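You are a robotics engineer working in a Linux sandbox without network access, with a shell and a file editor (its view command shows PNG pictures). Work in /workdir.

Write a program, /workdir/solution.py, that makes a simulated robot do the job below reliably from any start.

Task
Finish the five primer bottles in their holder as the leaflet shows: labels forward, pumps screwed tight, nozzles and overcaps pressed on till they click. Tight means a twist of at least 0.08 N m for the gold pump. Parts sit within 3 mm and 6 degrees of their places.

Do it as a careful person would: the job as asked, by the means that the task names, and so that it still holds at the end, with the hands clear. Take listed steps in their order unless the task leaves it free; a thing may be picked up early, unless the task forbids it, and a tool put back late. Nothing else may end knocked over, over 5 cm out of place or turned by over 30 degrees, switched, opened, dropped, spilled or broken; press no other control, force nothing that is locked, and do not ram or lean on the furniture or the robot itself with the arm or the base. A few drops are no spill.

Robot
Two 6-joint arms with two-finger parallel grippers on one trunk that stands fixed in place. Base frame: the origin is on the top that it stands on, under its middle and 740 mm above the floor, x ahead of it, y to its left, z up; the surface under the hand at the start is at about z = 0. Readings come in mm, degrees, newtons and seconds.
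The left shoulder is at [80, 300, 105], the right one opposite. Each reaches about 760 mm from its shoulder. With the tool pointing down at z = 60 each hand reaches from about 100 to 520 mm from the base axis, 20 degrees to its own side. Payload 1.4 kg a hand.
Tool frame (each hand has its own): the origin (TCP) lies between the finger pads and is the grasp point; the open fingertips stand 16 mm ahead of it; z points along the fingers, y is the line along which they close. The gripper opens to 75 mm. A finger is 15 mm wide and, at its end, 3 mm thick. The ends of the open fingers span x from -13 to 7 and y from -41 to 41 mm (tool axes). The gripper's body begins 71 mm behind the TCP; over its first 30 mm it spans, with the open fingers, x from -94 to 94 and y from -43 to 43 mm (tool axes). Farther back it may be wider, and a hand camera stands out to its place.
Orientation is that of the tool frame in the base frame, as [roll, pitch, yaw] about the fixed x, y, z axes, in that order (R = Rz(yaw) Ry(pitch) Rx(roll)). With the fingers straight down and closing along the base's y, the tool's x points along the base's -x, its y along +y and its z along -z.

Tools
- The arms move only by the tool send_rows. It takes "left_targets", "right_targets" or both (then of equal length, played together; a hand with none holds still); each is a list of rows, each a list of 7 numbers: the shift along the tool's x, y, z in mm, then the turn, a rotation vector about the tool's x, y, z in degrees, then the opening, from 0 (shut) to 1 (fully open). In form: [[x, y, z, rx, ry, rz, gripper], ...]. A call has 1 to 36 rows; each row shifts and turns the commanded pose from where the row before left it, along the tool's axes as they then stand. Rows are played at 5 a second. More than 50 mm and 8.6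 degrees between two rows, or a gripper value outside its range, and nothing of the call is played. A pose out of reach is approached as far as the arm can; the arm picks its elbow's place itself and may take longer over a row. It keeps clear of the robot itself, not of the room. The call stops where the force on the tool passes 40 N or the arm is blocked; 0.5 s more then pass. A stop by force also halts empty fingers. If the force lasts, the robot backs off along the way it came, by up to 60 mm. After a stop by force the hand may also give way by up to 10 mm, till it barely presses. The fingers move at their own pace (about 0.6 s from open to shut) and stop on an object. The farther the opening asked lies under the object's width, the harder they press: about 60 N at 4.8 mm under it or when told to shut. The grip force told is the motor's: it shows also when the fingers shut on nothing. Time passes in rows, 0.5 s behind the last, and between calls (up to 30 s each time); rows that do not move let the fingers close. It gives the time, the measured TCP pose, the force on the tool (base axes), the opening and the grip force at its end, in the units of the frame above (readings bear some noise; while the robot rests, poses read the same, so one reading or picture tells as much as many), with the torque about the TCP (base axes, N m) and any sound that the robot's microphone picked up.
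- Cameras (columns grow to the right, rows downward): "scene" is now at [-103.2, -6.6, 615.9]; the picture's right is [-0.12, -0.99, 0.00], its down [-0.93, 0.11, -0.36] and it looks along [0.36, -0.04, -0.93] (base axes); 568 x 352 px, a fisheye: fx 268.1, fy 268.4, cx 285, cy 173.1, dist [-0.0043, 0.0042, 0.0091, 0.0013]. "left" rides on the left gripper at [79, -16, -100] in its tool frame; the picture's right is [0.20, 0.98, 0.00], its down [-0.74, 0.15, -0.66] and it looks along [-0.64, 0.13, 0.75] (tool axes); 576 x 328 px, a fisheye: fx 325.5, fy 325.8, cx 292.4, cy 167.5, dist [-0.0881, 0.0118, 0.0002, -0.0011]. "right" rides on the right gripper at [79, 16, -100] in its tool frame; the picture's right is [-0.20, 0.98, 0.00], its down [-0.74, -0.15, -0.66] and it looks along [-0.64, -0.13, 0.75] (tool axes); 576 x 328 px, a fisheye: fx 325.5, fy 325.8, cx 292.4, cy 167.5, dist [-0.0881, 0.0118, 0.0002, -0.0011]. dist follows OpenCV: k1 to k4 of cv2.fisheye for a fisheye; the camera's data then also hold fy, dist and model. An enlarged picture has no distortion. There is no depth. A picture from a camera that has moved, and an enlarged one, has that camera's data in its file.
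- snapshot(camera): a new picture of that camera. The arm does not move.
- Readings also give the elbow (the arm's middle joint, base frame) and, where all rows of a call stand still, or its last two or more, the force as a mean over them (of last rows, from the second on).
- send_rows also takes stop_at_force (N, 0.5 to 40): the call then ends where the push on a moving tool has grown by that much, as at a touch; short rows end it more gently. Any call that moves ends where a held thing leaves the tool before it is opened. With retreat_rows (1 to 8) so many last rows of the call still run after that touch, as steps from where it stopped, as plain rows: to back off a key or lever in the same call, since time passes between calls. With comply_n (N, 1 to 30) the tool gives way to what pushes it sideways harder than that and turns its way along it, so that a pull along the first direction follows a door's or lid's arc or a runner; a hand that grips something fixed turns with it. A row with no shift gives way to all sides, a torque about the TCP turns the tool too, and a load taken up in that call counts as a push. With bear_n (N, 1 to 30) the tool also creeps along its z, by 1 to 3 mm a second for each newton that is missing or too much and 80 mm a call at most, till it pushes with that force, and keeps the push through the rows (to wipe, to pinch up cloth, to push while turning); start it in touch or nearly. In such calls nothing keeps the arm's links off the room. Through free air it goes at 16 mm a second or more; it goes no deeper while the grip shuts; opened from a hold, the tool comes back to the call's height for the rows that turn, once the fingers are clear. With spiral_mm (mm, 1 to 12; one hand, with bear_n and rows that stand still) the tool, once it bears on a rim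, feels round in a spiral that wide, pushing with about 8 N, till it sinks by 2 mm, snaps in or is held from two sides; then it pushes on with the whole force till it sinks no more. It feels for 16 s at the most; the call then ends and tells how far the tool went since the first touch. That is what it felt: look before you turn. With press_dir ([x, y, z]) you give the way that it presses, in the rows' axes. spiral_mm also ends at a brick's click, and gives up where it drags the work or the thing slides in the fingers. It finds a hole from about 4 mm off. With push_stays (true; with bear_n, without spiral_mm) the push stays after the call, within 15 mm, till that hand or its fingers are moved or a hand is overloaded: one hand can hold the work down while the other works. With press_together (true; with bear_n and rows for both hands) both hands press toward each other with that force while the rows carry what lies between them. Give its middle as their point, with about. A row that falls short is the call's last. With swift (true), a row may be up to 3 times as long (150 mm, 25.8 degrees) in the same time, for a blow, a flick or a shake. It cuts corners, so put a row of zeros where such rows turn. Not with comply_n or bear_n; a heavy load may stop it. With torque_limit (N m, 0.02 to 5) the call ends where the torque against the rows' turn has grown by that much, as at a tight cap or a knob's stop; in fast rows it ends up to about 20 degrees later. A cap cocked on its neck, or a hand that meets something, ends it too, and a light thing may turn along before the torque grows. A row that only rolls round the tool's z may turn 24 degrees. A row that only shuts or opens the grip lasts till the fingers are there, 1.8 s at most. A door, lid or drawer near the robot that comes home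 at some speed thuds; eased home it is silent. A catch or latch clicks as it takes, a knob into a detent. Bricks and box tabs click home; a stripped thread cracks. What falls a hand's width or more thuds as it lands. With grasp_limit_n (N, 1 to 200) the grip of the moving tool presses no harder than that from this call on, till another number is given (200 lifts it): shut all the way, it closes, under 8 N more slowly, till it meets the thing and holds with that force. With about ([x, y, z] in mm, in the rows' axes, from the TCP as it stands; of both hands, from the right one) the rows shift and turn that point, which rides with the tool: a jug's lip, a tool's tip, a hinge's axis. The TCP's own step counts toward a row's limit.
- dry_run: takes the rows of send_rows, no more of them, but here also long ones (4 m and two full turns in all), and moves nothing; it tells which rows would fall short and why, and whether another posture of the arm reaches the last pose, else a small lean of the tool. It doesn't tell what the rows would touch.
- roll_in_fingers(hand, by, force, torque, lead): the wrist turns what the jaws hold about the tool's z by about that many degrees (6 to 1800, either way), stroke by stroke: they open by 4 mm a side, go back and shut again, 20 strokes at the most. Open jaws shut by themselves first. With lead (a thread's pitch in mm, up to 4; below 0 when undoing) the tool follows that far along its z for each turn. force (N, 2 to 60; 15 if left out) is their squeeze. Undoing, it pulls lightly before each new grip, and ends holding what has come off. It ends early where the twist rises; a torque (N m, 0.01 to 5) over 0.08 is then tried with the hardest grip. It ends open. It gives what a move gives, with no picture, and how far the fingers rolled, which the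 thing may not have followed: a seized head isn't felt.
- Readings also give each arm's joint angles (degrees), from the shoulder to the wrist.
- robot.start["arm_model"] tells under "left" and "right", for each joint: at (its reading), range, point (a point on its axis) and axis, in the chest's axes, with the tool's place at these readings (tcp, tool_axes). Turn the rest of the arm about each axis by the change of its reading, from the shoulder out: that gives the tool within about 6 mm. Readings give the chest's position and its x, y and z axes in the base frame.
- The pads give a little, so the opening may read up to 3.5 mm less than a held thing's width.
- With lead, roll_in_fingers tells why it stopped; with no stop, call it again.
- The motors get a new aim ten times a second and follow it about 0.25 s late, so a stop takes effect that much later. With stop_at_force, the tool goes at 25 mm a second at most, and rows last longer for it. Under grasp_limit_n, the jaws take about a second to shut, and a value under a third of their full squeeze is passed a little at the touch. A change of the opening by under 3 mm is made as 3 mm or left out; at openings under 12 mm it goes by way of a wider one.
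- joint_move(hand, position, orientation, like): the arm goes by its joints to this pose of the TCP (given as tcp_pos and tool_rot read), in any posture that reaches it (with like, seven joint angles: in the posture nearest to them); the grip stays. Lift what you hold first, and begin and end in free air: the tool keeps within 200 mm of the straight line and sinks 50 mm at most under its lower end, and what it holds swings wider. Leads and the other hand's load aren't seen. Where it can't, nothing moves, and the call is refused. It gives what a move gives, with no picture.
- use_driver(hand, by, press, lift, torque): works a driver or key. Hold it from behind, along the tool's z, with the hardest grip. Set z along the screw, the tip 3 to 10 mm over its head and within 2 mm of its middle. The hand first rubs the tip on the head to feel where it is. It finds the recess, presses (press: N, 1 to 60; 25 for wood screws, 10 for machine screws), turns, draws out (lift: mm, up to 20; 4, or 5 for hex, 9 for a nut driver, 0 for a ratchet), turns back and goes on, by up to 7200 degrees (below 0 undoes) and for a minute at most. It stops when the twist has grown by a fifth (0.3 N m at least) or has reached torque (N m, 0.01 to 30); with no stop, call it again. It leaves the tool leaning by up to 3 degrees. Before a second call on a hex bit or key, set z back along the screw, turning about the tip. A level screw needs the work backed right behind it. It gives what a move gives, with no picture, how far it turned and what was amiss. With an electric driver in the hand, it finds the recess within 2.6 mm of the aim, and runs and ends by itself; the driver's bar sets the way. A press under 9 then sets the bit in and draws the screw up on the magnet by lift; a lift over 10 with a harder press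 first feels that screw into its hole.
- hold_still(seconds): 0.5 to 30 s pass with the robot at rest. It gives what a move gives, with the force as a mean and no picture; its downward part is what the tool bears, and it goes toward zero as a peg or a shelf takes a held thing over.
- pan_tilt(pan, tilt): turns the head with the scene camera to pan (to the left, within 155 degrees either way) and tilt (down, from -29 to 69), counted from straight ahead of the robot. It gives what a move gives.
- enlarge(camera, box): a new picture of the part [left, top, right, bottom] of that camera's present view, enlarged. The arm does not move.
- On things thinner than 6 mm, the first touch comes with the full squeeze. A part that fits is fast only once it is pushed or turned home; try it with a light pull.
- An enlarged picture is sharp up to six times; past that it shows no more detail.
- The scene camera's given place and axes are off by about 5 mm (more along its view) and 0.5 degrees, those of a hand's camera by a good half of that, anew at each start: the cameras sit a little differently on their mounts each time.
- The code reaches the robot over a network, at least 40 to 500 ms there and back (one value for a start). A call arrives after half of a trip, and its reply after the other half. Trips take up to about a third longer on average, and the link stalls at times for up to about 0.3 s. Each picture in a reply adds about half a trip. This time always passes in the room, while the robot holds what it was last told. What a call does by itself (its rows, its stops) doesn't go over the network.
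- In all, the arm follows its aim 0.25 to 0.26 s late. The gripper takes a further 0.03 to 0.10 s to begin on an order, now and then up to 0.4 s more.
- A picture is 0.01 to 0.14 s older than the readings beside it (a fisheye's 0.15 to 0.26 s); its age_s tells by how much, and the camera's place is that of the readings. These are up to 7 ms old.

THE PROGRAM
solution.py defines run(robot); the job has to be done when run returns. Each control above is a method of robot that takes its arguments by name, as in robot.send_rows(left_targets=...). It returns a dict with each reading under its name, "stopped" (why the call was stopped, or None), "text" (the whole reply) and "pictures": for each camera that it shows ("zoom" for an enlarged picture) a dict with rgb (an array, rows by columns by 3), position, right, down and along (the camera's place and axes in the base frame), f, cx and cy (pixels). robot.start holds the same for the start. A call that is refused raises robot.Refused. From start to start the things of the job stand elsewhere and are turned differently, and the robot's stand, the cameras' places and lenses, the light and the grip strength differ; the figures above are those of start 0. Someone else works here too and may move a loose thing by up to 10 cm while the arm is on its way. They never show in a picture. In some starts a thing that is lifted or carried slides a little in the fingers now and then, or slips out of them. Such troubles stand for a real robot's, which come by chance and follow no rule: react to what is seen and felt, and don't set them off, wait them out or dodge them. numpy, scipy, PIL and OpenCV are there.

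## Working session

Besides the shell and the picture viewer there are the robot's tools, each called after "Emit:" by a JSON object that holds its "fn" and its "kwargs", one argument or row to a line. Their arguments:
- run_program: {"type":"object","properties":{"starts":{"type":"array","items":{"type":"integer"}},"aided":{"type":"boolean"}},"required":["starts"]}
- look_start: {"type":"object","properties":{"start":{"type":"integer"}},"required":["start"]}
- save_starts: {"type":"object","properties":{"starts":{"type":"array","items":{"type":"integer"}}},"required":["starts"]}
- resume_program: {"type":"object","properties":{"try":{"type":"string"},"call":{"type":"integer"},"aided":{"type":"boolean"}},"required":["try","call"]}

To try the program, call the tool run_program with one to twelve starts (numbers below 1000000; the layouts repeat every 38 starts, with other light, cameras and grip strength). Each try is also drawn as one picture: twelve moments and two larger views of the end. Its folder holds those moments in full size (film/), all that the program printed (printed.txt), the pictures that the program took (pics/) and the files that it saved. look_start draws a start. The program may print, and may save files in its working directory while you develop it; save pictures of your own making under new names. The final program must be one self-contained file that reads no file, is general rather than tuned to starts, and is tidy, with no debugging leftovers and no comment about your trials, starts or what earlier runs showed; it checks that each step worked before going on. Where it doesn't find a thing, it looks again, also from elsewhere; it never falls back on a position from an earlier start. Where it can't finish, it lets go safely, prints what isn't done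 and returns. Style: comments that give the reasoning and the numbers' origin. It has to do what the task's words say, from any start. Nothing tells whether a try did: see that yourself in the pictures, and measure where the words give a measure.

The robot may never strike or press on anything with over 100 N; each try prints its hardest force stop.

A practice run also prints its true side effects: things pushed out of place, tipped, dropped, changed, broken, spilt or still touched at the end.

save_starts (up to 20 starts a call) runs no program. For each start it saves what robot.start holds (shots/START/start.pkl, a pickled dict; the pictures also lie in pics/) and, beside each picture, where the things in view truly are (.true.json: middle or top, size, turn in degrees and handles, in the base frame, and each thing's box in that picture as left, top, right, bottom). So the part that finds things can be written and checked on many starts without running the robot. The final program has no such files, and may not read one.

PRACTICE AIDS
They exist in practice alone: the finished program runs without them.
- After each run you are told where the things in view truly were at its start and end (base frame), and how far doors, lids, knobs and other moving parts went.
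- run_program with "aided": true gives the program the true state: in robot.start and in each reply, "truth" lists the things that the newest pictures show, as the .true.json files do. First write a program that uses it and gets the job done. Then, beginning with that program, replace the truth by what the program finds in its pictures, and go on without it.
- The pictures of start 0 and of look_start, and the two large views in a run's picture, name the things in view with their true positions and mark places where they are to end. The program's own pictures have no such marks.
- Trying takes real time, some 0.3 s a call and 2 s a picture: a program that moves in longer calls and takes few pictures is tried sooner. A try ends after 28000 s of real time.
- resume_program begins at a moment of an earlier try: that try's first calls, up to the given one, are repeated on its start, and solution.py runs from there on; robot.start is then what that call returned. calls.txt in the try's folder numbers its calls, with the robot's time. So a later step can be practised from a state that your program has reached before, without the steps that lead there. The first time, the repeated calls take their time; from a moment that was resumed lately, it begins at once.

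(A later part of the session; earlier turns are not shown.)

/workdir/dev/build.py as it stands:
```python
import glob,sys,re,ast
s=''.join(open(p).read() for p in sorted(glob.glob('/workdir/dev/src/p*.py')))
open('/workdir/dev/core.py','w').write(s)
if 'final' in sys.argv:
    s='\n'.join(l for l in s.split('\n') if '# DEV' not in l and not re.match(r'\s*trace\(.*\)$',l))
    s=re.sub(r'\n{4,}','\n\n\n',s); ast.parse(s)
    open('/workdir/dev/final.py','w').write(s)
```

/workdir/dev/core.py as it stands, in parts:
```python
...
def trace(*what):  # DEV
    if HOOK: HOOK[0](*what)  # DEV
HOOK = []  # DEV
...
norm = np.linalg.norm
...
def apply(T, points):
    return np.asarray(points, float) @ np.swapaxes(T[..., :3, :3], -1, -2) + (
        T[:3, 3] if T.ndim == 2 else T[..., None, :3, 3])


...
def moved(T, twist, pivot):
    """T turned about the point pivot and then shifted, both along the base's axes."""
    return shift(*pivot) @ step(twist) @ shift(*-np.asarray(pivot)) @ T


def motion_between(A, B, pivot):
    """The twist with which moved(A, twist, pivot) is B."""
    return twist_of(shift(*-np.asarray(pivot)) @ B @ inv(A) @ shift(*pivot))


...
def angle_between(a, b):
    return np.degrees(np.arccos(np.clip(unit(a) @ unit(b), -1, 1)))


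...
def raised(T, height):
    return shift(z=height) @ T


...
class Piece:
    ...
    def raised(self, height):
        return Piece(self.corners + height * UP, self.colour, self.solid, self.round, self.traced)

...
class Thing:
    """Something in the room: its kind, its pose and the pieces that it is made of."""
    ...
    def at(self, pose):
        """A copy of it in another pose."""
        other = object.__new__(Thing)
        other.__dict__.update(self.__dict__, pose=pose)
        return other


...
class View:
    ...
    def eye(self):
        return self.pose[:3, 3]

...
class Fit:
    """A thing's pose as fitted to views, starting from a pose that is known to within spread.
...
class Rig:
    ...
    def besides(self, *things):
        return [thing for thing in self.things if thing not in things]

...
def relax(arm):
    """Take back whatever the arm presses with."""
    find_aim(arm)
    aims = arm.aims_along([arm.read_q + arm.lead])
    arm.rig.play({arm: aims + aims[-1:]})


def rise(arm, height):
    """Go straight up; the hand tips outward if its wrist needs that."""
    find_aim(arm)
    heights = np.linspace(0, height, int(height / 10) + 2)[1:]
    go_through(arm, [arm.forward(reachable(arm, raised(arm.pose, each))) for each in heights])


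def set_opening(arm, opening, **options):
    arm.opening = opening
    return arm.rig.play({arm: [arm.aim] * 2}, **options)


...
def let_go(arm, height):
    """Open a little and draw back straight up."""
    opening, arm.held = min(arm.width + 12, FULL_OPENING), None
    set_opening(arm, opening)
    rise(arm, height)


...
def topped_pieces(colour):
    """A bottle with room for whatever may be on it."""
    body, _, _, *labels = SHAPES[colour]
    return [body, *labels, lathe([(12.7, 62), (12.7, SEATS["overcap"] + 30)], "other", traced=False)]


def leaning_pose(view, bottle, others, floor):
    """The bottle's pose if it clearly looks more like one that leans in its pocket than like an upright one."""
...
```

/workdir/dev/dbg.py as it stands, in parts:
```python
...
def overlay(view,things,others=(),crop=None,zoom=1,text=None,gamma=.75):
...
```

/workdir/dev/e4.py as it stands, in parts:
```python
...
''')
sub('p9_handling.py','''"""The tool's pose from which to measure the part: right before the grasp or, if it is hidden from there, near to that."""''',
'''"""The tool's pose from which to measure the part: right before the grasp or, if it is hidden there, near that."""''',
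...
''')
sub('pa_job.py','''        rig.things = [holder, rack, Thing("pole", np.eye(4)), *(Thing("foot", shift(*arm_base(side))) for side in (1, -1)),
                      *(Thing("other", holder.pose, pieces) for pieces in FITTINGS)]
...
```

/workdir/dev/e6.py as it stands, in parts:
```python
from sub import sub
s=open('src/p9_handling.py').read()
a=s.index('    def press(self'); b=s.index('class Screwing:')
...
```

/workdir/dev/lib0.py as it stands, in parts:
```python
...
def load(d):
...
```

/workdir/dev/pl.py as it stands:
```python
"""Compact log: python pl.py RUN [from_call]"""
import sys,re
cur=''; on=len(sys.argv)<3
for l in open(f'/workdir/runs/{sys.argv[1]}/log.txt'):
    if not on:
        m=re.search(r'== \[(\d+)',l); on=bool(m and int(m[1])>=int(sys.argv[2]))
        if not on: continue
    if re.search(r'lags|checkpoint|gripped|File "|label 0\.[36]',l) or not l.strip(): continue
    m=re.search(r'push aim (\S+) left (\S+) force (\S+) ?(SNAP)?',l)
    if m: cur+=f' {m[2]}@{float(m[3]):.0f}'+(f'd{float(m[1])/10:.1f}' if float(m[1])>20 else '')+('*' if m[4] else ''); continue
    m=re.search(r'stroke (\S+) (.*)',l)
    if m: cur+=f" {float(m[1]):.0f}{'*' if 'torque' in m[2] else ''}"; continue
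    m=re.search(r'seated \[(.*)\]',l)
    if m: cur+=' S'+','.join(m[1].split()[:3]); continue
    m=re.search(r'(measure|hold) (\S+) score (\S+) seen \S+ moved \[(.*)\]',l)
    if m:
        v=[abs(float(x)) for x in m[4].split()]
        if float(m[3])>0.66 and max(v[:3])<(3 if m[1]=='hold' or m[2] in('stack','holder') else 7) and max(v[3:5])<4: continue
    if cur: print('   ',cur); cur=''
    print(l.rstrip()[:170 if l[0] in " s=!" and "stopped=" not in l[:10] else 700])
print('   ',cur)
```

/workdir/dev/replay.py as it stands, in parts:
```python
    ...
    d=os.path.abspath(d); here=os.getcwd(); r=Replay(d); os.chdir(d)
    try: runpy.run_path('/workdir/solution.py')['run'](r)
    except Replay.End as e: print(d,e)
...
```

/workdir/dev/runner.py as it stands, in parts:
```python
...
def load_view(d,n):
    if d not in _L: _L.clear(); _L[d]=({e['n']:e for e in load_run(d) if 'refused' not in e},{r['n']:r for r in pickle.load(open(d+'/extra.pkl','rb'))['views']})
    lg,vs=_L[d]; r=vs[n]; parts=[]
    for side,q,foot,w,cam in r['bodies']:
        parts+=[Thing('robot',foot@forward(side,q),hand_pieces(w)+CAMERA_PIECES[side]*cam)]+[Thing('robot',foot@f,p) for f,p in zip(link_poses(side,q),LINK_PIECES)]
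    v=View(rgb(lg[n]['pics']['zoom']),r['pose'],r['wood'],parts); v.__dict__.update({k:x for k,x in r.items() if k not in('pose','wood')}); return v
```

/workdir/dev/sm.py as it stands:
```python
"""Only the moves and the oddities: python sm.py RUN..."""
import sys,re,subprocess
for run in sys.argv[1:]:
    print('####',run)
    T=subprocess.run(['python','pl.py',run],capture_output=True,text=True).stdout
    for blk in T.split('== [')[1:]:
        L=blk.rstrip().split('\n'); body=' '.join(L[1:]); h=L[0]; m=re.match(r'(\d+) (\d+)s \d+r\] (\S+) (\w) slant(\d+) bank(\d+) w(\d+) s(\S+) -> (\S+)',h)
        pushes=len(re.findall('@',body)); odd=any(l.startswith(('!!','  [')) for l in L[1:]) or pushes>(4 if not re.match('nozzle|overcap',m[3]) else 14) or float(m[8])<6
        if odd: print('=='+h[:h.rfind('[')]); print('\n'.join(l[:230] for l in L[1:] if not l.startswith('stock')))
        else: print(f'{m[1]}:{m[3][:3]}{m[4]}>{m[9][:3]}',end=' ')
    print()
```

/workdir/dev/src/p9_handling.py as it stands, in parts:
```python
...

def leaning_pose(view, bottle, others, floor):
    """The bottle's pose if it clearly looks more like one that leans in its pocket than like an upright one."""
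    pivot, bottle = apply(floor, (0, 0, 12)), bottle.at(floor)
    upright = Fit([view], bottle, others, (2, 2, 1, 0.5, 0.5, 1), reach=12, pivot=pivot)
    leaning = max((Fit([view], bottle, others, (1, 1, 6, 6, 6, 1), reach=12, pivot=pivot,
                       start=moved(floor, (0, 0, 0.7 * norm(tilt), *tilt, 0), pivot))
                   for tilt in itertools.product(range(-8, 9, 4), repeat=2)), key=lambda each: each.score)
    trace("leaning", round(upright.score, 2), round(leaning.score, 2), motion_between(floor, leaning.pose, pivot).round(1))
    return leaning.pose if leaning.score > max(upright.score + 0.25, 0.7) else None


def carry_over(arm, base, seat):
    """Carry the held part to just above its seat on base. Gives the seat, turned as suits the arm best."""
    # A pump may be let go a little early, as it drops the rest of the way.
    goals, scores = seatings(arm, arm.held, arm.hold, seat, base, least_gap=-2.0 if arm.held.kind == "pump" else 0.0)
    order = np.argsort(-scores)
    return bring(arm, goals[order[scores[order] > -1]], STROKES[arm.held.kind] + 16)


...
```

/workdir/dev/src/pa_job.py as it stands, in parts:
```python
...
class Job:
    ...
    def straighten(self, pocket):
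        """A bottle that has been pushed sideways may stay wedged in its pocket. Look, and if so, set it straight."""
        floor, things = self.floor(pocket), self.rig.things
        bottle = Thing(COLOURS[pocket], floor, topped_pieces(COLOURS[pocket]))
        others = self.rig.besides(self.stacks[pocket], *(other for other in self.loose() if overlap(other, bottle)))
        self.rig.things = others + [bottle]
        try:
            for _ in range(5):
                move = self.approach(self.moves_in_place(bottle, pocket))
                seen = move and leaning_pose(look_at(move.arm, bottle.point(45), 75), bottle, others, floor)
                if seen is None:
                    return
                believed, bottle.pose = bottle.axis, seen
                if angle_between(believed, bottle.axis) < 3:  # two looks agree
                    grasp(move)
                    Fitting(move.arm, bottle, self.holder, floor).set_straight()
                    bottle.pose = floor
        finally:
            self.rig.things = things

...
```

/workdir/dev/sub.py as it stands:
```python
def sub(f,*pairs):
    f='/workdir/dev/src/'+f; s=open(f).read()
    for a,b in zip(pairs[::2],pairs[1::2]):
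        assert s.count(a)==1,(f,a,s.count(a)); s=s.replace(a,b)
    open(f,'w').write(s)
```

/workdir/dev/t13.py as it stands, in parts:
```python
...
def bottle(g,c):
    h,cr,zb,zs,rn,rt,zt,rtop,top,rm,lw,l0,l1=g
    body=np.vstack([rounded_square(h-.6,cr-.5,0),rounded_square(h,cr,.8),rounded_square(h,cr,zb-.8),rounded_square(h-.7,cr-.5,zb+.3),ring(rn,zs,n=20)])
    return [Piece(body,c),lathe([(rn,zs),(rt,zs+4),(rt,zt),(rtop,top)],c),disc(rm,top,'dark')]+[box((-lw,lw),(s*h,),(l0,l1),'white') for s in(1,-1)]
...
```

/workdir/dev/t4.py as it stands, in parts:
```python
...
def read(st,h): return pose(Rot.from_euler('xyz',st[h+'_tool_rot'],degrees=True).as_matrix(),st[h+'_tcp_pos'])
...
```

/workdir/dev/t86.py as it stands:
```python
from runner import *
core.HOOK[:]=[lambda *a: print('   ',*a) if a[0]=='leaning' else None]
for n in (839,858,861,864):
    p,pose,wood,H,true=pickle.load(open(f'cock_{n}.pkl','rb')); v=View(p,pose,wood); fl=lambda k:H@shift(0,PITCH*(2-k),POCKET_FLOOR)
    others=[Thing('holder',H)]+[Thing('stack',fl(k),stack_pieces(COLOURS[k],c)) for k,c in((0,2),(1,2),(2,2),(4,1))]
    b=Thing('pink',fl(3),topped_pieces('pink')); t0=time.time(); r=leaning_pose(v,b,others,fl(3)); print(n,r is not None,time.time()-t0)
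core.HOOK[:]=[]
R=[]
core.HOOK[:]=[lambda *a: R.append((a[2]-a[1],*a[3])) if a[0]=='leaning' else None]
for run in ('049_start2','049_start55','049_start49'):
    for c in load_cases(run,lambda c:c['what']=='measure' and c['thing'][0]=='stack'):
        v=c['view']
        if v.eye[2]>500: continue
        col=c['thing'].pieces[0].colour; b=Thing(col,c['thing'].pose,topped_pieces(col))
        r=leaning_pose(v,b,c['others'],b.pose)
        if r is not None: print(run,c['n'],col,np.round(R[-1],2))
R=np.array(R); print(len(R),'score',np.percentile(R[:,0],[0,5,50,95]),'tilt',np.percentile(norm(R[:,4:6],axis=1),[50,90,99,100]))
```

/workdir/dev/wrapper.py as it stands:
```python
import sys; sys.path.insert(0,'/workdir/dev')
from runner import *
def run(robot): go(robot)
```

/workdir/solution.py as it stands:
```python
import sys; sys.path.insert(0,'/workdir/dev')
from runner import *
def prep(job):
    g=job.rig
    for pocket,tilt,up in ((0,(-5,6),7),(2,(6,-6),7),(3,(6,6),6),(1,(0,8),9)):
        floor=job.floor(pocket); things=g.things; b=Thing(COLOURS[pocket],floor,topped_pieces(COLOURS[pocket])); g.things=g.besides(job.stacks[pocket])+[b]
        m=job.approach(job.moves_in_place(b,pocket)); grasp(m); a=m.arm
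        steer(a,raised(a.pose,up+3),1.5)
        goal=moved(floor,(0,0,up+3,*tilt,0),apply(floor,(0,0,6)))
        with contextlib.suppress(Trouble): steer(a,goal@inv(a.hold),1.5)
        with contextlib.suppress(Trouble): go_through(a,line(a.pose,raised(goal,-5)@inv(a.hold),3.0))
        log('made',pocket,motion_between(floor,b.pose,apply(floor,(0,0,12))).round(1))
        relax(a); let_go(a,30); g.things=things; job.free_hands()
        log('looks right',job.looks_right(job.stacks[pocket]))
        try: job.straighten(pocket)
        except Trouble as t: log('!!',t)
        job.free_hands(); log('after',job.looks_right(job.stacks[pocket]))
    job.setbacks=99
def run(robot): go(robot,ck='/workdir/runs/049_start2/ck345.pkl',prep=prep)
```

```bash
cd /workdir; python - <<'E'
s=open('solution.py').read()
s=s.replace("((0,(-5,6),7),(2,(6,-6),7),(3,(6,6),6),(1,(0,8),9))","((0,(-8,8),7),(2,(9,-9),8),(3,(7,7),4))").replace("raised(goal,-5)","raised(goal,-16)").replace("relax(a); let_go(a,30)","a.held=None; set_opening(a,60); relax(a); rise(a,30)")
open('solution.py','w').write(s)
E
```

```text
(no output)
```

Emit:
{"fn": "resume_program", "kwargs": {
  "try": "049_start2",
  "call": 345
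}}

```text
start 2: the program ran to its end; ended at 839 s after 231 calls; force stops 0; side effects: none; picture: runs/052_start2/film.png
truly, at the start (base frame, mm): green primer bottle middle [221.0, 301.0, 38.0], turned -141.0 degrees; yellow primer bottle middle [354.0, 171.0, 38.0], turned -74.0 degrees; orange primer bottle middle [169.0, 143.0, 38.0], turned -46.0 degrees; pink primer bottle middle [380.0, 93.0, 38.0], turned 50.0 degrees; purple primer bottle middle [168.0, 54.0, 38.0], turned 17.0 degrees; gold pump middle [171.0, -92.0, 12.0], turned 144.0 degrees; white nozzle middle [358.0, -38.0, 7.0], turned 173.0 degrees; round overcap middle [134.0, -428.0, 15.0], turned 128.0 degrees; gold pump middle [273.0, -452.0, 12.0], turned -38.0 degrees; white nozzle middle [473.0, -63.0, 7.0], turned -166.0 degrees; round overcap middle [514.0, -345.0, 15.0], turned 165.0 degrees; gold pump middle [160.0, -288.0, 12.0], turned 125.0 degrees; white nozzle middle [421.0, -144.0, 7.0], turned 167.0 degrees; round overcap middle [416.0, -188.0, 15.0], turned 153.0 degrees; gold pump middle [298.0, -218.0, 21.0], turned -153.0 degrees; round overcap middle [504.0, -217.0, 15.0], turned 91.0 degrees
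truly, at the end (base frame, mm): green primer bottle middle [301.0, 70.0, 44.0], turned 90.0 degrees; yellow primer bottle middle [301.0, 10.0, 44.0], turned -90.0 degrees; orange primer bottle middle [296.0, -55.0, 54.0], turned -89.0 degrees; pink primer bottle middle [301.0, -110.0, 44.0], turned 90.0 degrees; purple primer bottle middle [301.0, -170.0, 44.0], turned 90.0 degrees; gold pump middle [171.0, -92.0, 12.0], turned 144.0 degrees; white nozzle middle [358.0, -38.0, 7.0], turned 173.0 degrees; round overcap middle [134.0, -428.0, 15.0], turned 128.0 degrees; gold pump middle [301.0, -170.0, 60.0], turned -179.0 degrees; white nozzle middle [473.0, -63.0, 7.0], turned -166.0 degrees; round overcap middle [514.0, -345.0, 15.0], turned 165.0 degrees; gold pump middle [160.0, -288.0, 12.0], turned 125.0 degrees; white nozzle middle [421.0, -144.0, 7.0], turned 167.0 degrees; round overcap middle [416.0, -188.0, 15.0], turned 153.0 degrees; gold pump middle [298.0, -218.0, 21.0], turned -153.0 degrees; white nozzle middle [206.0, -166.0, 7.0], turned -8.0 degrees
Not done: the green bottle has no pump; the yellow bottle has no pump; the orange bottle has no pump; the pink bottle has no pump; the purple bottle has no nozzle; the orange bottle does not look right.
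```

```bash
cd /workdir/dev; cut -c1-170 ../runs/052_start2/log.txt | grep -v "label\|measure stack"
```

```text
  lags 4 5 4 5 5 2 3 4
  [11] gripped width 33.7 force 26.1
made 0 [-0.3  0.5  7.4 -7.7  8.   0.2]
  lags 4 5 3 3 3
looks right False
  [34] leaning 0.27 0.9 [ 0.3  2.  10.3 -7.8  7.7 -0. ]
  [37] leaning 0.19 1.0 [ 0.2  1.2  9.7 -7.3  6.9 -0.6]
  lags 1 2 1 1 1 1
  [44] gripped width 33.7 force 27.5
  lags 1 3 4
  [393] push aim -6 left -0.4 force 4.9 
  [55] leaning 0.85 0.85 [ 0.3  0.8  0.5 -0.4  0.1  0.5]
after True
  lags 1 2 2 2 2
  [71] gripped width 33.7 force 27.7
made 2 [-0.8 -1.4  8.7  9.7 -9.6 -0.1]
  lags 3 4 2 3 2
looks right False
  [94] leaning 0.18 0.86 [-0.4 -0.6 11.5 10.3 -9.6 -0.1]
  [97] leaning 0.49 0.77 [-1.5 -0.8  8.3  6.6 -8.   1.1]
  [100] leaning 0.37 0.89 [-0.2 -0.9 11.7 10.6 -9.7 -0.1]
  [103] leaning 0.52 0.75 [-1.4 -0.7  8.4  8.1 -8.7  0.5]
after False
  lags 3 3 1 2 1
  [122] gripped width 33.5 force 26.8
made 3 [ 0.8 -0.4  5.4  7.4  6.8  0.1]
  lags 4 4 1 3 4
looks right False
  [145] leaning 0.22 0.91 [ 0.6 -1.9  7.6  7.4  6.3 -0.2]
  [148] leaning 0.12 0.87 [ 0.9 -1.1  7.7  7.6  6.1 -0. ]
  lags 1 2 2 1 4 3
  [155] gripped width 33.7 force 26.8
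  lags 4 5
  [503] push aim -6 left 0.7 force 4.7 
  [165] leaning 0.94 0.95 [ 0.2 -0.8  0.6  0.5 -0.  -0.1]
after True
  [194] leaning 0.13 0.72 [-0.5 -0.6 10.7 10.4 -9.8 -0.2]
  [197] leaning 0.56 0.73 [-1.5 -0.7  7.6  7.8 -8.6  0.5]
  [211] leaning 0.15 0.88 [-0.2 -0.5 11.9 12.  -9.5  0.2]
  [214] leaning 0.53 0.78 [-1.2 -1.1  7.2  6.5 -7.7  1.3]
  [217] leaning 0.34 0.86 [-0.1 -1.1 11.4 11.1 -9.9 -0.1]
  [220] leaning 0.54 0.76 [-1.3 -0.6  7.9  7.2 -8.4  0.7]
```

```bash
cd /workdir/dev; cat > t88.py <<'E'
from runner import *
np.set_printoptions(suppress=True,precision=2,linewidth=150)
job=pickle.load(open('/workdir/runs/049_start2/ck345.pkl','rb')); ims=[]
core.HOOK[:]=[lambda *a: print('   ',*a) if a[0]=='leaning' else None]
floor=job.floor(2); b=Thing('orange',floor,topped_pieces('orange')); others=job.rig.besides(job.stacks[2])
for n in (94,97,100,103,194,197):
    v=load_view('/workdir/runs/052_start2',n); print(n,v.eye.round()); r=leaning_pose(v,b,others,floor)
    if r is not None: b.pose=r
    ims.append(cv2.resize(overlay(v,[b],[],text=str(n)),(500,500)))
cv2.imwrite('/workdir/pics/a.png',np.vstack([np.hstack(ims[:3]),np.hstack(ims[3:])]))
E
python t88.py
```

```text
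94 [ 286. -150.  198.]
    leaning 0.18 0.86 [-0.4 -0.6 11.5 10.3 -9.6 -0.1]
97 [ 256. -163.  200.]
    leaning 0.49 0.77 [-1.5 -0.8  8.3  6.6 -8.   1.1]
100 [ 260. -152.  204.]
    leaning 0.37 0.89 [-0.2 -0.9 11.7 10.6 -9.7 -0.1]
103 [ 254. -163.  199.]
    leaning 0.52 0.75 [-1.4 -0.7  8.4  8.1 -8.7  0.5]
194 [ 287. -150.  199.]
    leaning 0.13 0.72 [-0.5 -0.6 10.7 10.4 -9.8 -0.2]
197 [ 254. -163.  201.]
    leaning 0.56 0.73 [-1.5 -0.7  7.6  7.8 -8.6  0.5]
```

View /workdir/pics/a.png

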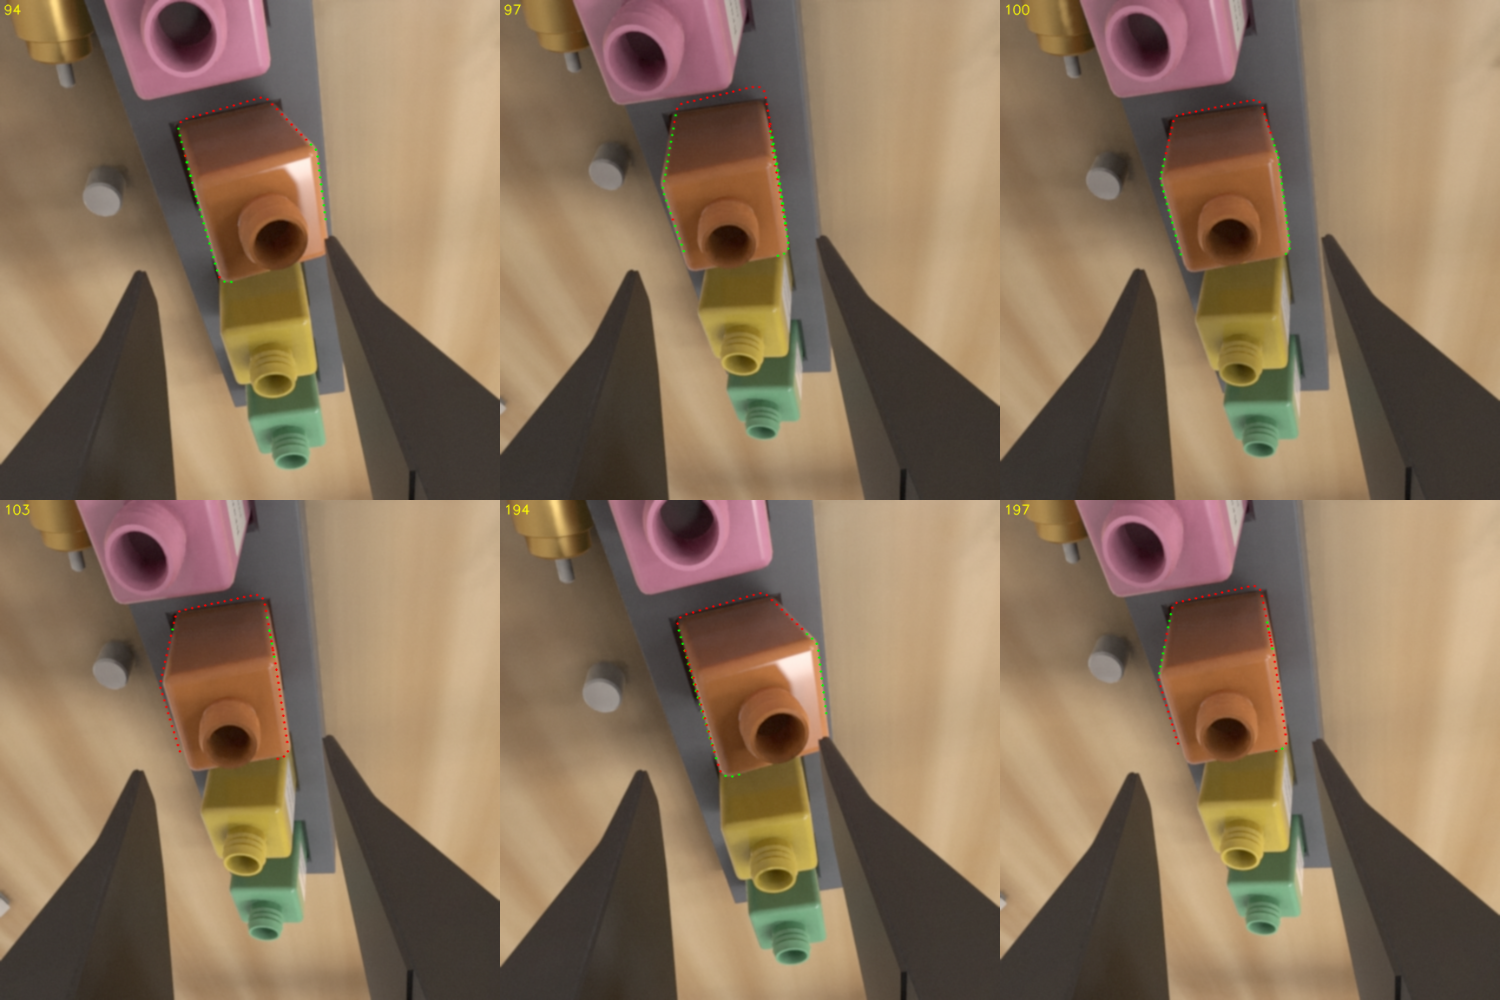

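```bash
cd /workdir/dev; python - <<'E'
from sub import sub
s=open('src/p9_handling.py').read(); a=s.index('def leaning_pose'); b=s.index('def carry_over')
sub('p9_handling.py',s[a:b],'''def leaning_pose(view, bottle, others, floor):
    """The bottle's pose if it clearly looks more like one that leans in its pocket than like an upright one."""
    pivot = apply(floor, (0, 0, 12))

    def fitted(start, spread):
        return Fit([view], bottle.at(floor), others, spread, reach=12, pivot=pivot, start=start, plain=True)

    tilts = itertools.product(range(-12, 13, 4), repeat=2)  # the more it leans, the higher it has ridden up
    starts = [bottle.pose] + [moved(floor, (0, 0, 0.8 * norm(tilt), *tilt, 0), pivot) for tilt in tilts]
    upright = fitted(floor, (2, 2, 1, 0.5, 0.5, 1))
    leaning = max((fitted(start, (1, 1, 8, 8, 8, 1)) for start in starts), key=lambda each: each.score)
    trace("leaning", round(upright.score, 2), round(leaning.score, 2), motion_between(floor, leaning.pose, pivot).round(1))
    return leaning.pose if leaning.score > max(upright.score + 0.2, 0.7) else None


''')
sub('pa_job.py','''                if angle_between(believed, bottle.axis) < 3:  # two looks agree
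''','''                if angle_between(believed, bottle.axis) < 4:  # two looks agree
''')
E
python build.py; python t88.py | grep leaning; timeout 200 python t86.py
```

```text
    leaning 0.26 0.99 [ -0.1  -0.2  11.4  10.5 -10.   -0.3]
    leaning 0.61 1.0 [-0.9 -1.5 11.4 10.1 -9.6 -0.2]
    leaning 0.47 1.0 [-0.2 -1.3 11.7 10.1 -9.8 -0.2]
    leaning 0.67 0.99 [-1.1 -1.8 11.  10.3 -9.7 -0.1]
    leaning 0.19 1.0 [-0.6 -0.6 11.1 10.6 -9.7 -0. ]
    leaning 0.71 1.0 [-1.3 -1.8 10.9 10.4 -9.6 -0.2]
    leaning 1.0 0.99 [ 0.4  0.1 -0.   0.7  0.3 -0.4]
839 False 1.1441421508789062
    leaning 0.55 0.99 [ 0.5 -0.2  6.4  6.   6.3 -0.3]
858 True 0.5822141170501709
    leaning 0.57 0.99 [0.6 0.5 8.2 5.9 6.  0.2]
861 True 0.5930800437927246
    leaning 0.54 0.96 [ 2.3 -0.9  5.6  5.5  3.8 -0.3]
864 True 0.6049208641052246
108 score [-0.1 -0.   0.   0.1] tilt [ 0.4  2.7 16.1 18.1]
```

```bash
cd /workdir/dev; python build.py final; python unused.py final.py; awk 'length>120' final.py | head; cp wrapper.py ../solution.py
```

```text
unused []
long lines []
words []
```

Emit:
{"fn": "run_program", "kwargs": {
  "starts": [20,24,25,26]
}}

```text
start 20: the program ran to its end; ended at 1707 s after 1125 calls; force stops 0; side effects: none; picture: runs/053_start20/film.png
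truly, at the start (base frame, mm): green primer bottle middle [102.0, -94.0, 38.0], turned -39.0 degrees; yellow primer bottle middle [349.0, 25.0, 38.0], turned 130.0 degrees; orange primer bottle middle [251.0, 205.0, 38.0], turned -149.0 degrees; pink primer bottle middle [460.0, -136.0, 38.0], turned -6.0 degrees; purple primer bottle middle [245.0, -133.0, 38.0], turned -158.0 degrees; gold pump middle [382.0, -161.0, 12.0], turned -40.0 degrees; white nozzle middle [128.0, -19.0, 7.0], turned 117.0 degrees; round overcap middle [188.0, -229.0, 15.0], turned -156.0 degrees; gold pump middle [362.0, -556.0, 12.0], turned -146.0 degrees; white nozzle middle [375.0, -30.0, 7.0], turned -60.0 degrees; round overcap middle [104.0, -493.0, 15.0], turned 145.0 degrees; gold pump middle [356.0, -373.0, 12.0], turned 179.0 degrees; round overcap middle [475.0, -644.0, 15.0], turned 65.0 degrees; white nozzle middle [235.0, -525.0, 7.0], turned 149.0 degrees; round overcap middle [433.0, -386.0, 15.0], turned -5.0 degrees; white nozzle middle [237.0, -324.0, 7.0], turned 149.0 degrees
truly, at the end (base frame, mm): green primer bottle middle [301.0, -80.0, 44.0], turned -89.0 degrees; yellow primer bottle middle [301.0, -140.0, 44.0], turned 91.0 degrees; orange primer bottle middle [301.0, -200.0, 44.0], turned -89.0 degrees; pink primer bottle middle [301.0, -260.0, 44.0], turned -90.0 degrees; purple primer bottle middle [302.0, -321.0, 44.0], turned 90.0 degrees; round overcap middle [301.0, -80.0, 101.0], turned -122.0 degrees; gold pump middle [302.0, -321.0, 60.0], turned -164.0 degrees; white nozzle middle [301.0, -140.0, 103.0], turned -121.0 degrees; round overcap middle [301.0, -200.0, 101.0], turned -75.0 degrees; gold pump middle [301.0, -200.0, 60.0], turned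 160.0 degrees; round overcap middle [302.0, -321.0, 101.0], turned 105.0 degrees; gold pump middle [301.0, -140.0, 60.0], turned -167.0 degrees; round overcap middle [301.0, -140.0, 101.0], turned -44.0 degrees; gold pump middle [301.0, -260.0, 60.0], turned 170.0 degrees; round overcap middle [301.0, -260.0, 101.0], turned 38.0 degrees
All five bottles are finished.

start 24: the program ran to its end; ended at 1712 s after 1087 calls; force stops 0; side effects: none; picture: runs/053_start24/film.png
truly, at the start (base frame, mm): green primer bottle middle [183.0, 100.0, 38.0], turned 52.0 degrees; yellow primer bottle middle [433.0, 40.0, 38.0], turned 118.0 degrees; orange primer bottle middle [382.0, -111.0, 38.0], turned 38.0 degrees; pink primer bottle middle [355.0, -36.0, 38.0], turned 99.0 degrees; purple primer bottle middle [355.0, 263.0, 38.0], turned -164.0 degrees; gold pump middle [386.0, -182.0, 12.0], turned 169.0 degrees; white nozzle middle [439.0, -103.0, 7.0], turned 133.0 degrees; round overcap middle [446.0, -149.0, 15.0], turned 92.0 degrees; gold pump middle [494.0, -207.0, 13.0], turned -8.0 degrees; white nozzle middle [208.0, 166.0, 7.0], turned 143.0 degrees; round overcap middle [369.0, -235.0, 15.0], turned -165.0 degrees; gold pump middle [151.0, -94.0, 12.0], turned 77.0 degrees; white nozzle middle [339.0, 172.0, 7.0], turned -167.0 degrees; round overcap middle [202.0, -160.0, 15.0], turned 24.0 degrees; gold pump middle [410.0, -510.0, 13.0], turned 21.0 degrees; round overcap middle [470.0, -399.0, 15.0], turned -12.0 degrees
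truly, at the end (base frame, mm): green primer bottle middle [301.0, 20.0, 44.0], turned 90.0 degrees; yellow primer bottle middle [301.0, -39.0, 44.0], turned 90.0 degrees; orange primer bottle middle [302.0, -100.0, 44.0], turned 90.0 degrees; pink primer bottle middle [301.0, -160.0, 44.0], turned 91.0 degrees; purple primer bottle middle [301.0, -220.0, 44.0], turned -88.0 degrees; round overcap middle [301.0, 20.0, 101.0], turned 87.0 degrees; gold pump middle [302.0, -100.0, 60.0], turned 173.0 degrees; round overcap middle [302.0, -100.0, 101.0], turned -166.0 degrees; white nozzle middle [301.0, 20.0, 103.0], turned -161.0 degrees; round overcap middle [301.0, -39.0, 101.0], turned -25.0 degrees; gold pump middle [301.0, -220.0, 60.0], turned 153.0 degrees; round overcap middle [301.0, -220.0, 101.0], turned 88.0 degrees; gold pump middle [301.0, -160.0, 60.0], turned 161.0 degrees; white nozzle middle [302.0, -100.0, 103.0], turned 28.0 degrees; round overcap middle [301.0, -160.0, 101.0], turned 18.0 degrees
All five bottles are finished.

start 25: the program ran to its end; ended at 1647 s after 1108 calls; force stops 0; side effects: none; picture: runs/053_start25/film.png
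truly, at the start (base frame, mm): green primer bottle middle [417.0, 488.0, 38.0], turned -161.0 degrees; yellow primer bottle middle [459.0, 339.0, 38.0], turned 83.0 degrees; orange primer bottle middle [347.0, 635.0, 38.0], turned 177.0 degrees; pink primer bottle middle [60.0, 472.0, 38.0], turned 144.0 degrees; purple primer bottle middle [488.0, 558.0, 38.0], turned -93.0 degrees; gold pump middle [257.0, 236.0, 12.0], turned -167.0 degrees; white nozzle middle [370.0, 130.0, 7.0], turned 8.0 degrees; round overcap middle [114.0, 42.0, 15.0], turned 1.0 degrees; gold pump middle [227.0, 277.0, 12.0], turned 143.0 degrees; round overcap middle [178.0, 273.0, 15.0], turned 35.0 degrees; gold pump middle [231.0, 176.0, 12.0], turned -179.0 degrees; white nozzle middle [325.0, 544.0, 7.0], turned 160.0 degrees; round overcap middle [159.0, -19.0, 15.0], turned -46.0 degrees; gold pump middle [143.0, 174.0, 12.0], turned 60.0 degrees; white nozzle middle [382.0, 427.0, 7.0], turned 75.0 degrees; round overcap middle [422.0, 135.0, 15.0], turned -146.0 degrees
truly, at the end (base frame, mm): green primer bottle middle [301.0, 420.0, 44.0], turned -90.0 degrees; yellow primer bottle middle [302.0, 361.0, 44.0], turned 90.0 degrees; orange primer bottle middle [301.0, 300.0, 44.0], turned 89.0 degrees; pink primer bottle middle [301.0, 239.0, 44.0], turned -90.0 degrees; purple primer bottle middle [302.0, 180.0, 44.0], turned -90.0 degrees; gold pump middle [301.0, 239.0, 60.0], turned 50.0 degrees; white nozzle middle [301.0, 239.0, 103.0], turned 9.0 degrees; round overcap middle [301.0, 300.0, 101.0], turned 83.0 degrees; gold pump middle [302.0, 180.0, 60.0], turned 165.0 degrees; round overcap middle [301.0, 420.0, 101.0], turned 44.0 degrees; white nozzle middle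 [301.0, 420.0, 103.0], turned 156.0 degrees; round overcap middle [301.0, 239.0, 101.0], turned 7.0 degrees; gold pump middle [301.0, 300.0, 60.0], turned 148.0 degrees; white nozzle middle [302.0, 361.0, 103.0], turned 26.0 degrees; round overcap middle [302.0, 361.0, 101.0], turned -88.0 degrees; gold pump middle [301.0, 420.0, 60.0], turned 138.0 degrees
All five bottles are finished.

start 26: the program ran to its end; ended at 1626 s after 1061 calls; force stops 0; side effects: none; picture: runs/053_start26/film.png
truly, at the start (base frame, mm): green primer bottle middle [215.0, 516.0, 38.0], turned -152.0 degrees; yellow primer bottle middle [139.0, 574.0, 38.0], turned -33.0 degrees; orange primer bottle middle [137.0, 418.0, 38.0], turned -134.0 degrees; pink primer bottle middle [455.0, 493.0, 38.0], turned 61.0 degrees; purple primer bottle middle [191.0, 226.0, 38.0], turned 107.0 degrees; gold pump middle [398.0, -86.0, 12.0], turned 57.0 degrees; white nozzle middle [364.0, 184.0, 7.0], turned -70.0 degrees; round overcap middle [360.0, 264.0, 15.0], turned -170.0 degrees; gold pump middle [173.0, 62.0, 12.0], turned -77.0 degrees; white nozzle middle [489.0, 174.0, 7.0], turned -97.0 degrees; round overcap middle [399.0, 117.0, 15.0], turned 50.0 degrees; gold pump middle [440.0, 258.0, 12.0], turned 70.0 degrees; white nozzle middle [496.0, 437.0, 7.0], turned 175.0 degrees; round overcap middle [290.0, -18.0, 15.0], turned -98.0 degrees; gold pump middle [447.0, 345.0, 12.0], turned -29.0 degrees; white nozzle middle [404.0, 428.0, 7.0], turned 80.0 degrees
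truly, at the end (base frame, mm): green primer bottle middle [301.0, 420.0, 44.0], turned 91.0 degrees; yellow primer bottle middle [301.0, 361.0, 44.0], turned -90.0 degrees; orange primer bottle middle [302.0, 301.0, 44.0], turned 90.0 degrees; pink primer bottle middle [301.0, 239.0, 44.0], turned -90.0 degrees; purple primer bottle middle [302.0, 180.0, 44.0], turned 90.0 degrees; gold pump middle [302.0, 180.0, 60.0], turned 178.0 degrees; white nozzle middle [301.0, 239.0, 103.0], turned -66.0 degrees; round overcap middle [301.0, 420.0, 101.0], turned -143.0 degrees; white nozzle middle [302.0, 180.0, 103.0], turned -96.0 degrees; round overcap middle [302.0, 301.0, 101.0], turned -123.0 degrees; gold pump middle [302.0, 301.0, 60.0], turned 162.0 degrees; white nozzle middle [301.0, 420.0, 103.0], turned 173.0 degrees; round overcap middle [301.0, 239.0, 101.0], turned -98.0 degrees; gold pump middle [301.0, 420.0, 60.0], turned -167.0 degrees; white nozzle middle [301.0, 361.0, 103.0], turned 130.0 degrees; round overcap middle [301.0, 361.0, 101.0], turned -43.0 degrees
All five bottles are finished.
```

```bash
cd /workdir/dev; for s in 20 24 25 26; do echo "--- $s"; cat ../runs/053_start$s/printed.txt | cut -c1-200 | tail -5; grep -n "^!!\|~~\|leaning" ../runs/053_start$s/log.txt | cut -c1-260; done; python sm.py 053_start20 053_start24 053_start25 053_start26 | cut -c1-250 | tail -40
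```

```text
--- 20
All five bottles are finished.
--- 24
All five bottles are finished.
--- 25
All five bottles are finished.
--- 26
All five bottles are finished.
277:puml>0 358:puml>pum 380:pumr>4 456:puml>pum 477:puml>3 547:puml>pum 567:puml>1 640:puml>pum 660:puml>2 729:nozl>0 760:nozl>1 798:nozl>3 ==832 1332s 1927r] nozzle(513,-6,7|0) l slant30 bank0 w16 s11.1 -> 4 
     6.4@4 5.5@4 5.2@6 4.9@7d2.8 4.0@11d4.6
  [865] measure stack score 0.67 seen 0.36 moved [ 0.9  1.5  4.2 -0.2 -0.  -0.1]
     1.8@0 0.7@2d2.2 0.9@5d4.9 0.2@6d3.9 -0.0@4d4.2 -0.4@7d4.1 -1.0@10d2.6 -1.5@10d2.9 -2.4@14d2.7 -5.9@12* S0.4,-0.1,-0.9
==887 1396s 2030r] nozzle(124,367,7|0) l slant15 bank0 w16 s4.5 -> nozzle(150,120,7|0) 

907:nozl>2 939:ovel>0 968:ovel>1 998:ovel>2 1027:ovel>3 ==1062 1606s 2363r] overcap(403,-67,15|0) l slant22 bank0 w25 s11.5 -> 4 
     3.2@1 0.3@2 -0.1@3 -0.5@8 -1.2@7 -2.1@10* S0.5,-0.,-0.7
  [1096] label 0.5350673
  [1099] label 0.48024043
  [1102] label 0.52239025
  [1105] label 0.55921125

#### 053_start26
121:grel>0 147:yell>1 175:oral>2 201:pinl>3 ==226 367s 571r] purple(191,228,38|0) l slant0 bank0 w34 s11.5 -> 4 
  [238] hold purple score 0.99 seen 0.63 moved [ 0.4 -0.1  3.2 -0.1 -2.9 -0.3]
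     13.8@-2 3.9@0 -0.3@7 S-0.1,0.4,2.2
  [254] label 0.49468997
  [257] label 0.46253687
  [260] label 0.5138614
  [263] label 0.5235467
==268 411s 638r] pump(445,347,12|90) l slant19 bank12 w25 s10.0 -> 0 
  [269] measure pump score 0.00 seen 0.00 moved [ 0.  0.  0. -0.  0. -0.]
     3.2@3 -2.0@4 189 189 189 176* 31*
345:puml>3 418:puml>pum ==442 731s 1074r] pump(210,-31,12|90) l slant15 bank0 w25 s9.8 -> 2 
  [443] measure overcap score 0.00 seen 0.00 moved [-0. -0.  0.  0.  0.  0.]
     6.2@2 -1.5@2 189 189 189 175* 6*
522:puml>pum ==542 912s 1324r] pump(210,-30,12|90) l slant45 bank0 w25 s10.0 -> 1 
  [552] hold pump score 0.91 seen 0.40 moved [-3.3  0.3  2.1  0.   3.5 -0.2]
     3.9@1 -2.7@5 189 189 189 166* 19*
609:puml>pum 633:pumr>4 715:nozl>0 749:nozl>1 777:nozl>2 813:nozl>3 844:nozl>4 870:ovel>0 906:ovel>1 ==943 1494s 2169r] overcap(400,120,15|0) l slant8 bank0 w25 s11.3 -> 2 
  [944] measure overcap score 0.65 seen 1.00 moved [-1.1 -2.4  0.  -0.1  0.1 -1.5]
     2.9@0 0.8@3 0.4@7 -0.2@7 -1.2@10* S-0.5,0.6,-1.9
975:ovel>3 ==1006 1573s 2297r] overcap(502,-28,15|0) l slant30 bank0 w25 s11.4 -> 4 
     3.5@1 0.5@2 0.2@7 -0.1@6 -0.6@6 -1.7@10d2.5* S0.1,-0.,-0.1
  [1049] label 0.5136784
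  [1052] label 0.5352537
  [1055] label 0.47957692
  [1058] label 0.5582867
```

```bash
cd /workdir/dev; python build.py final; cp final.py ../solution.py; grep -n "open(\|pickle\|trace\b\|DEV" ../solution.py | head; wc -l ../solution.py
```

```text
2743 ../solution.py
```

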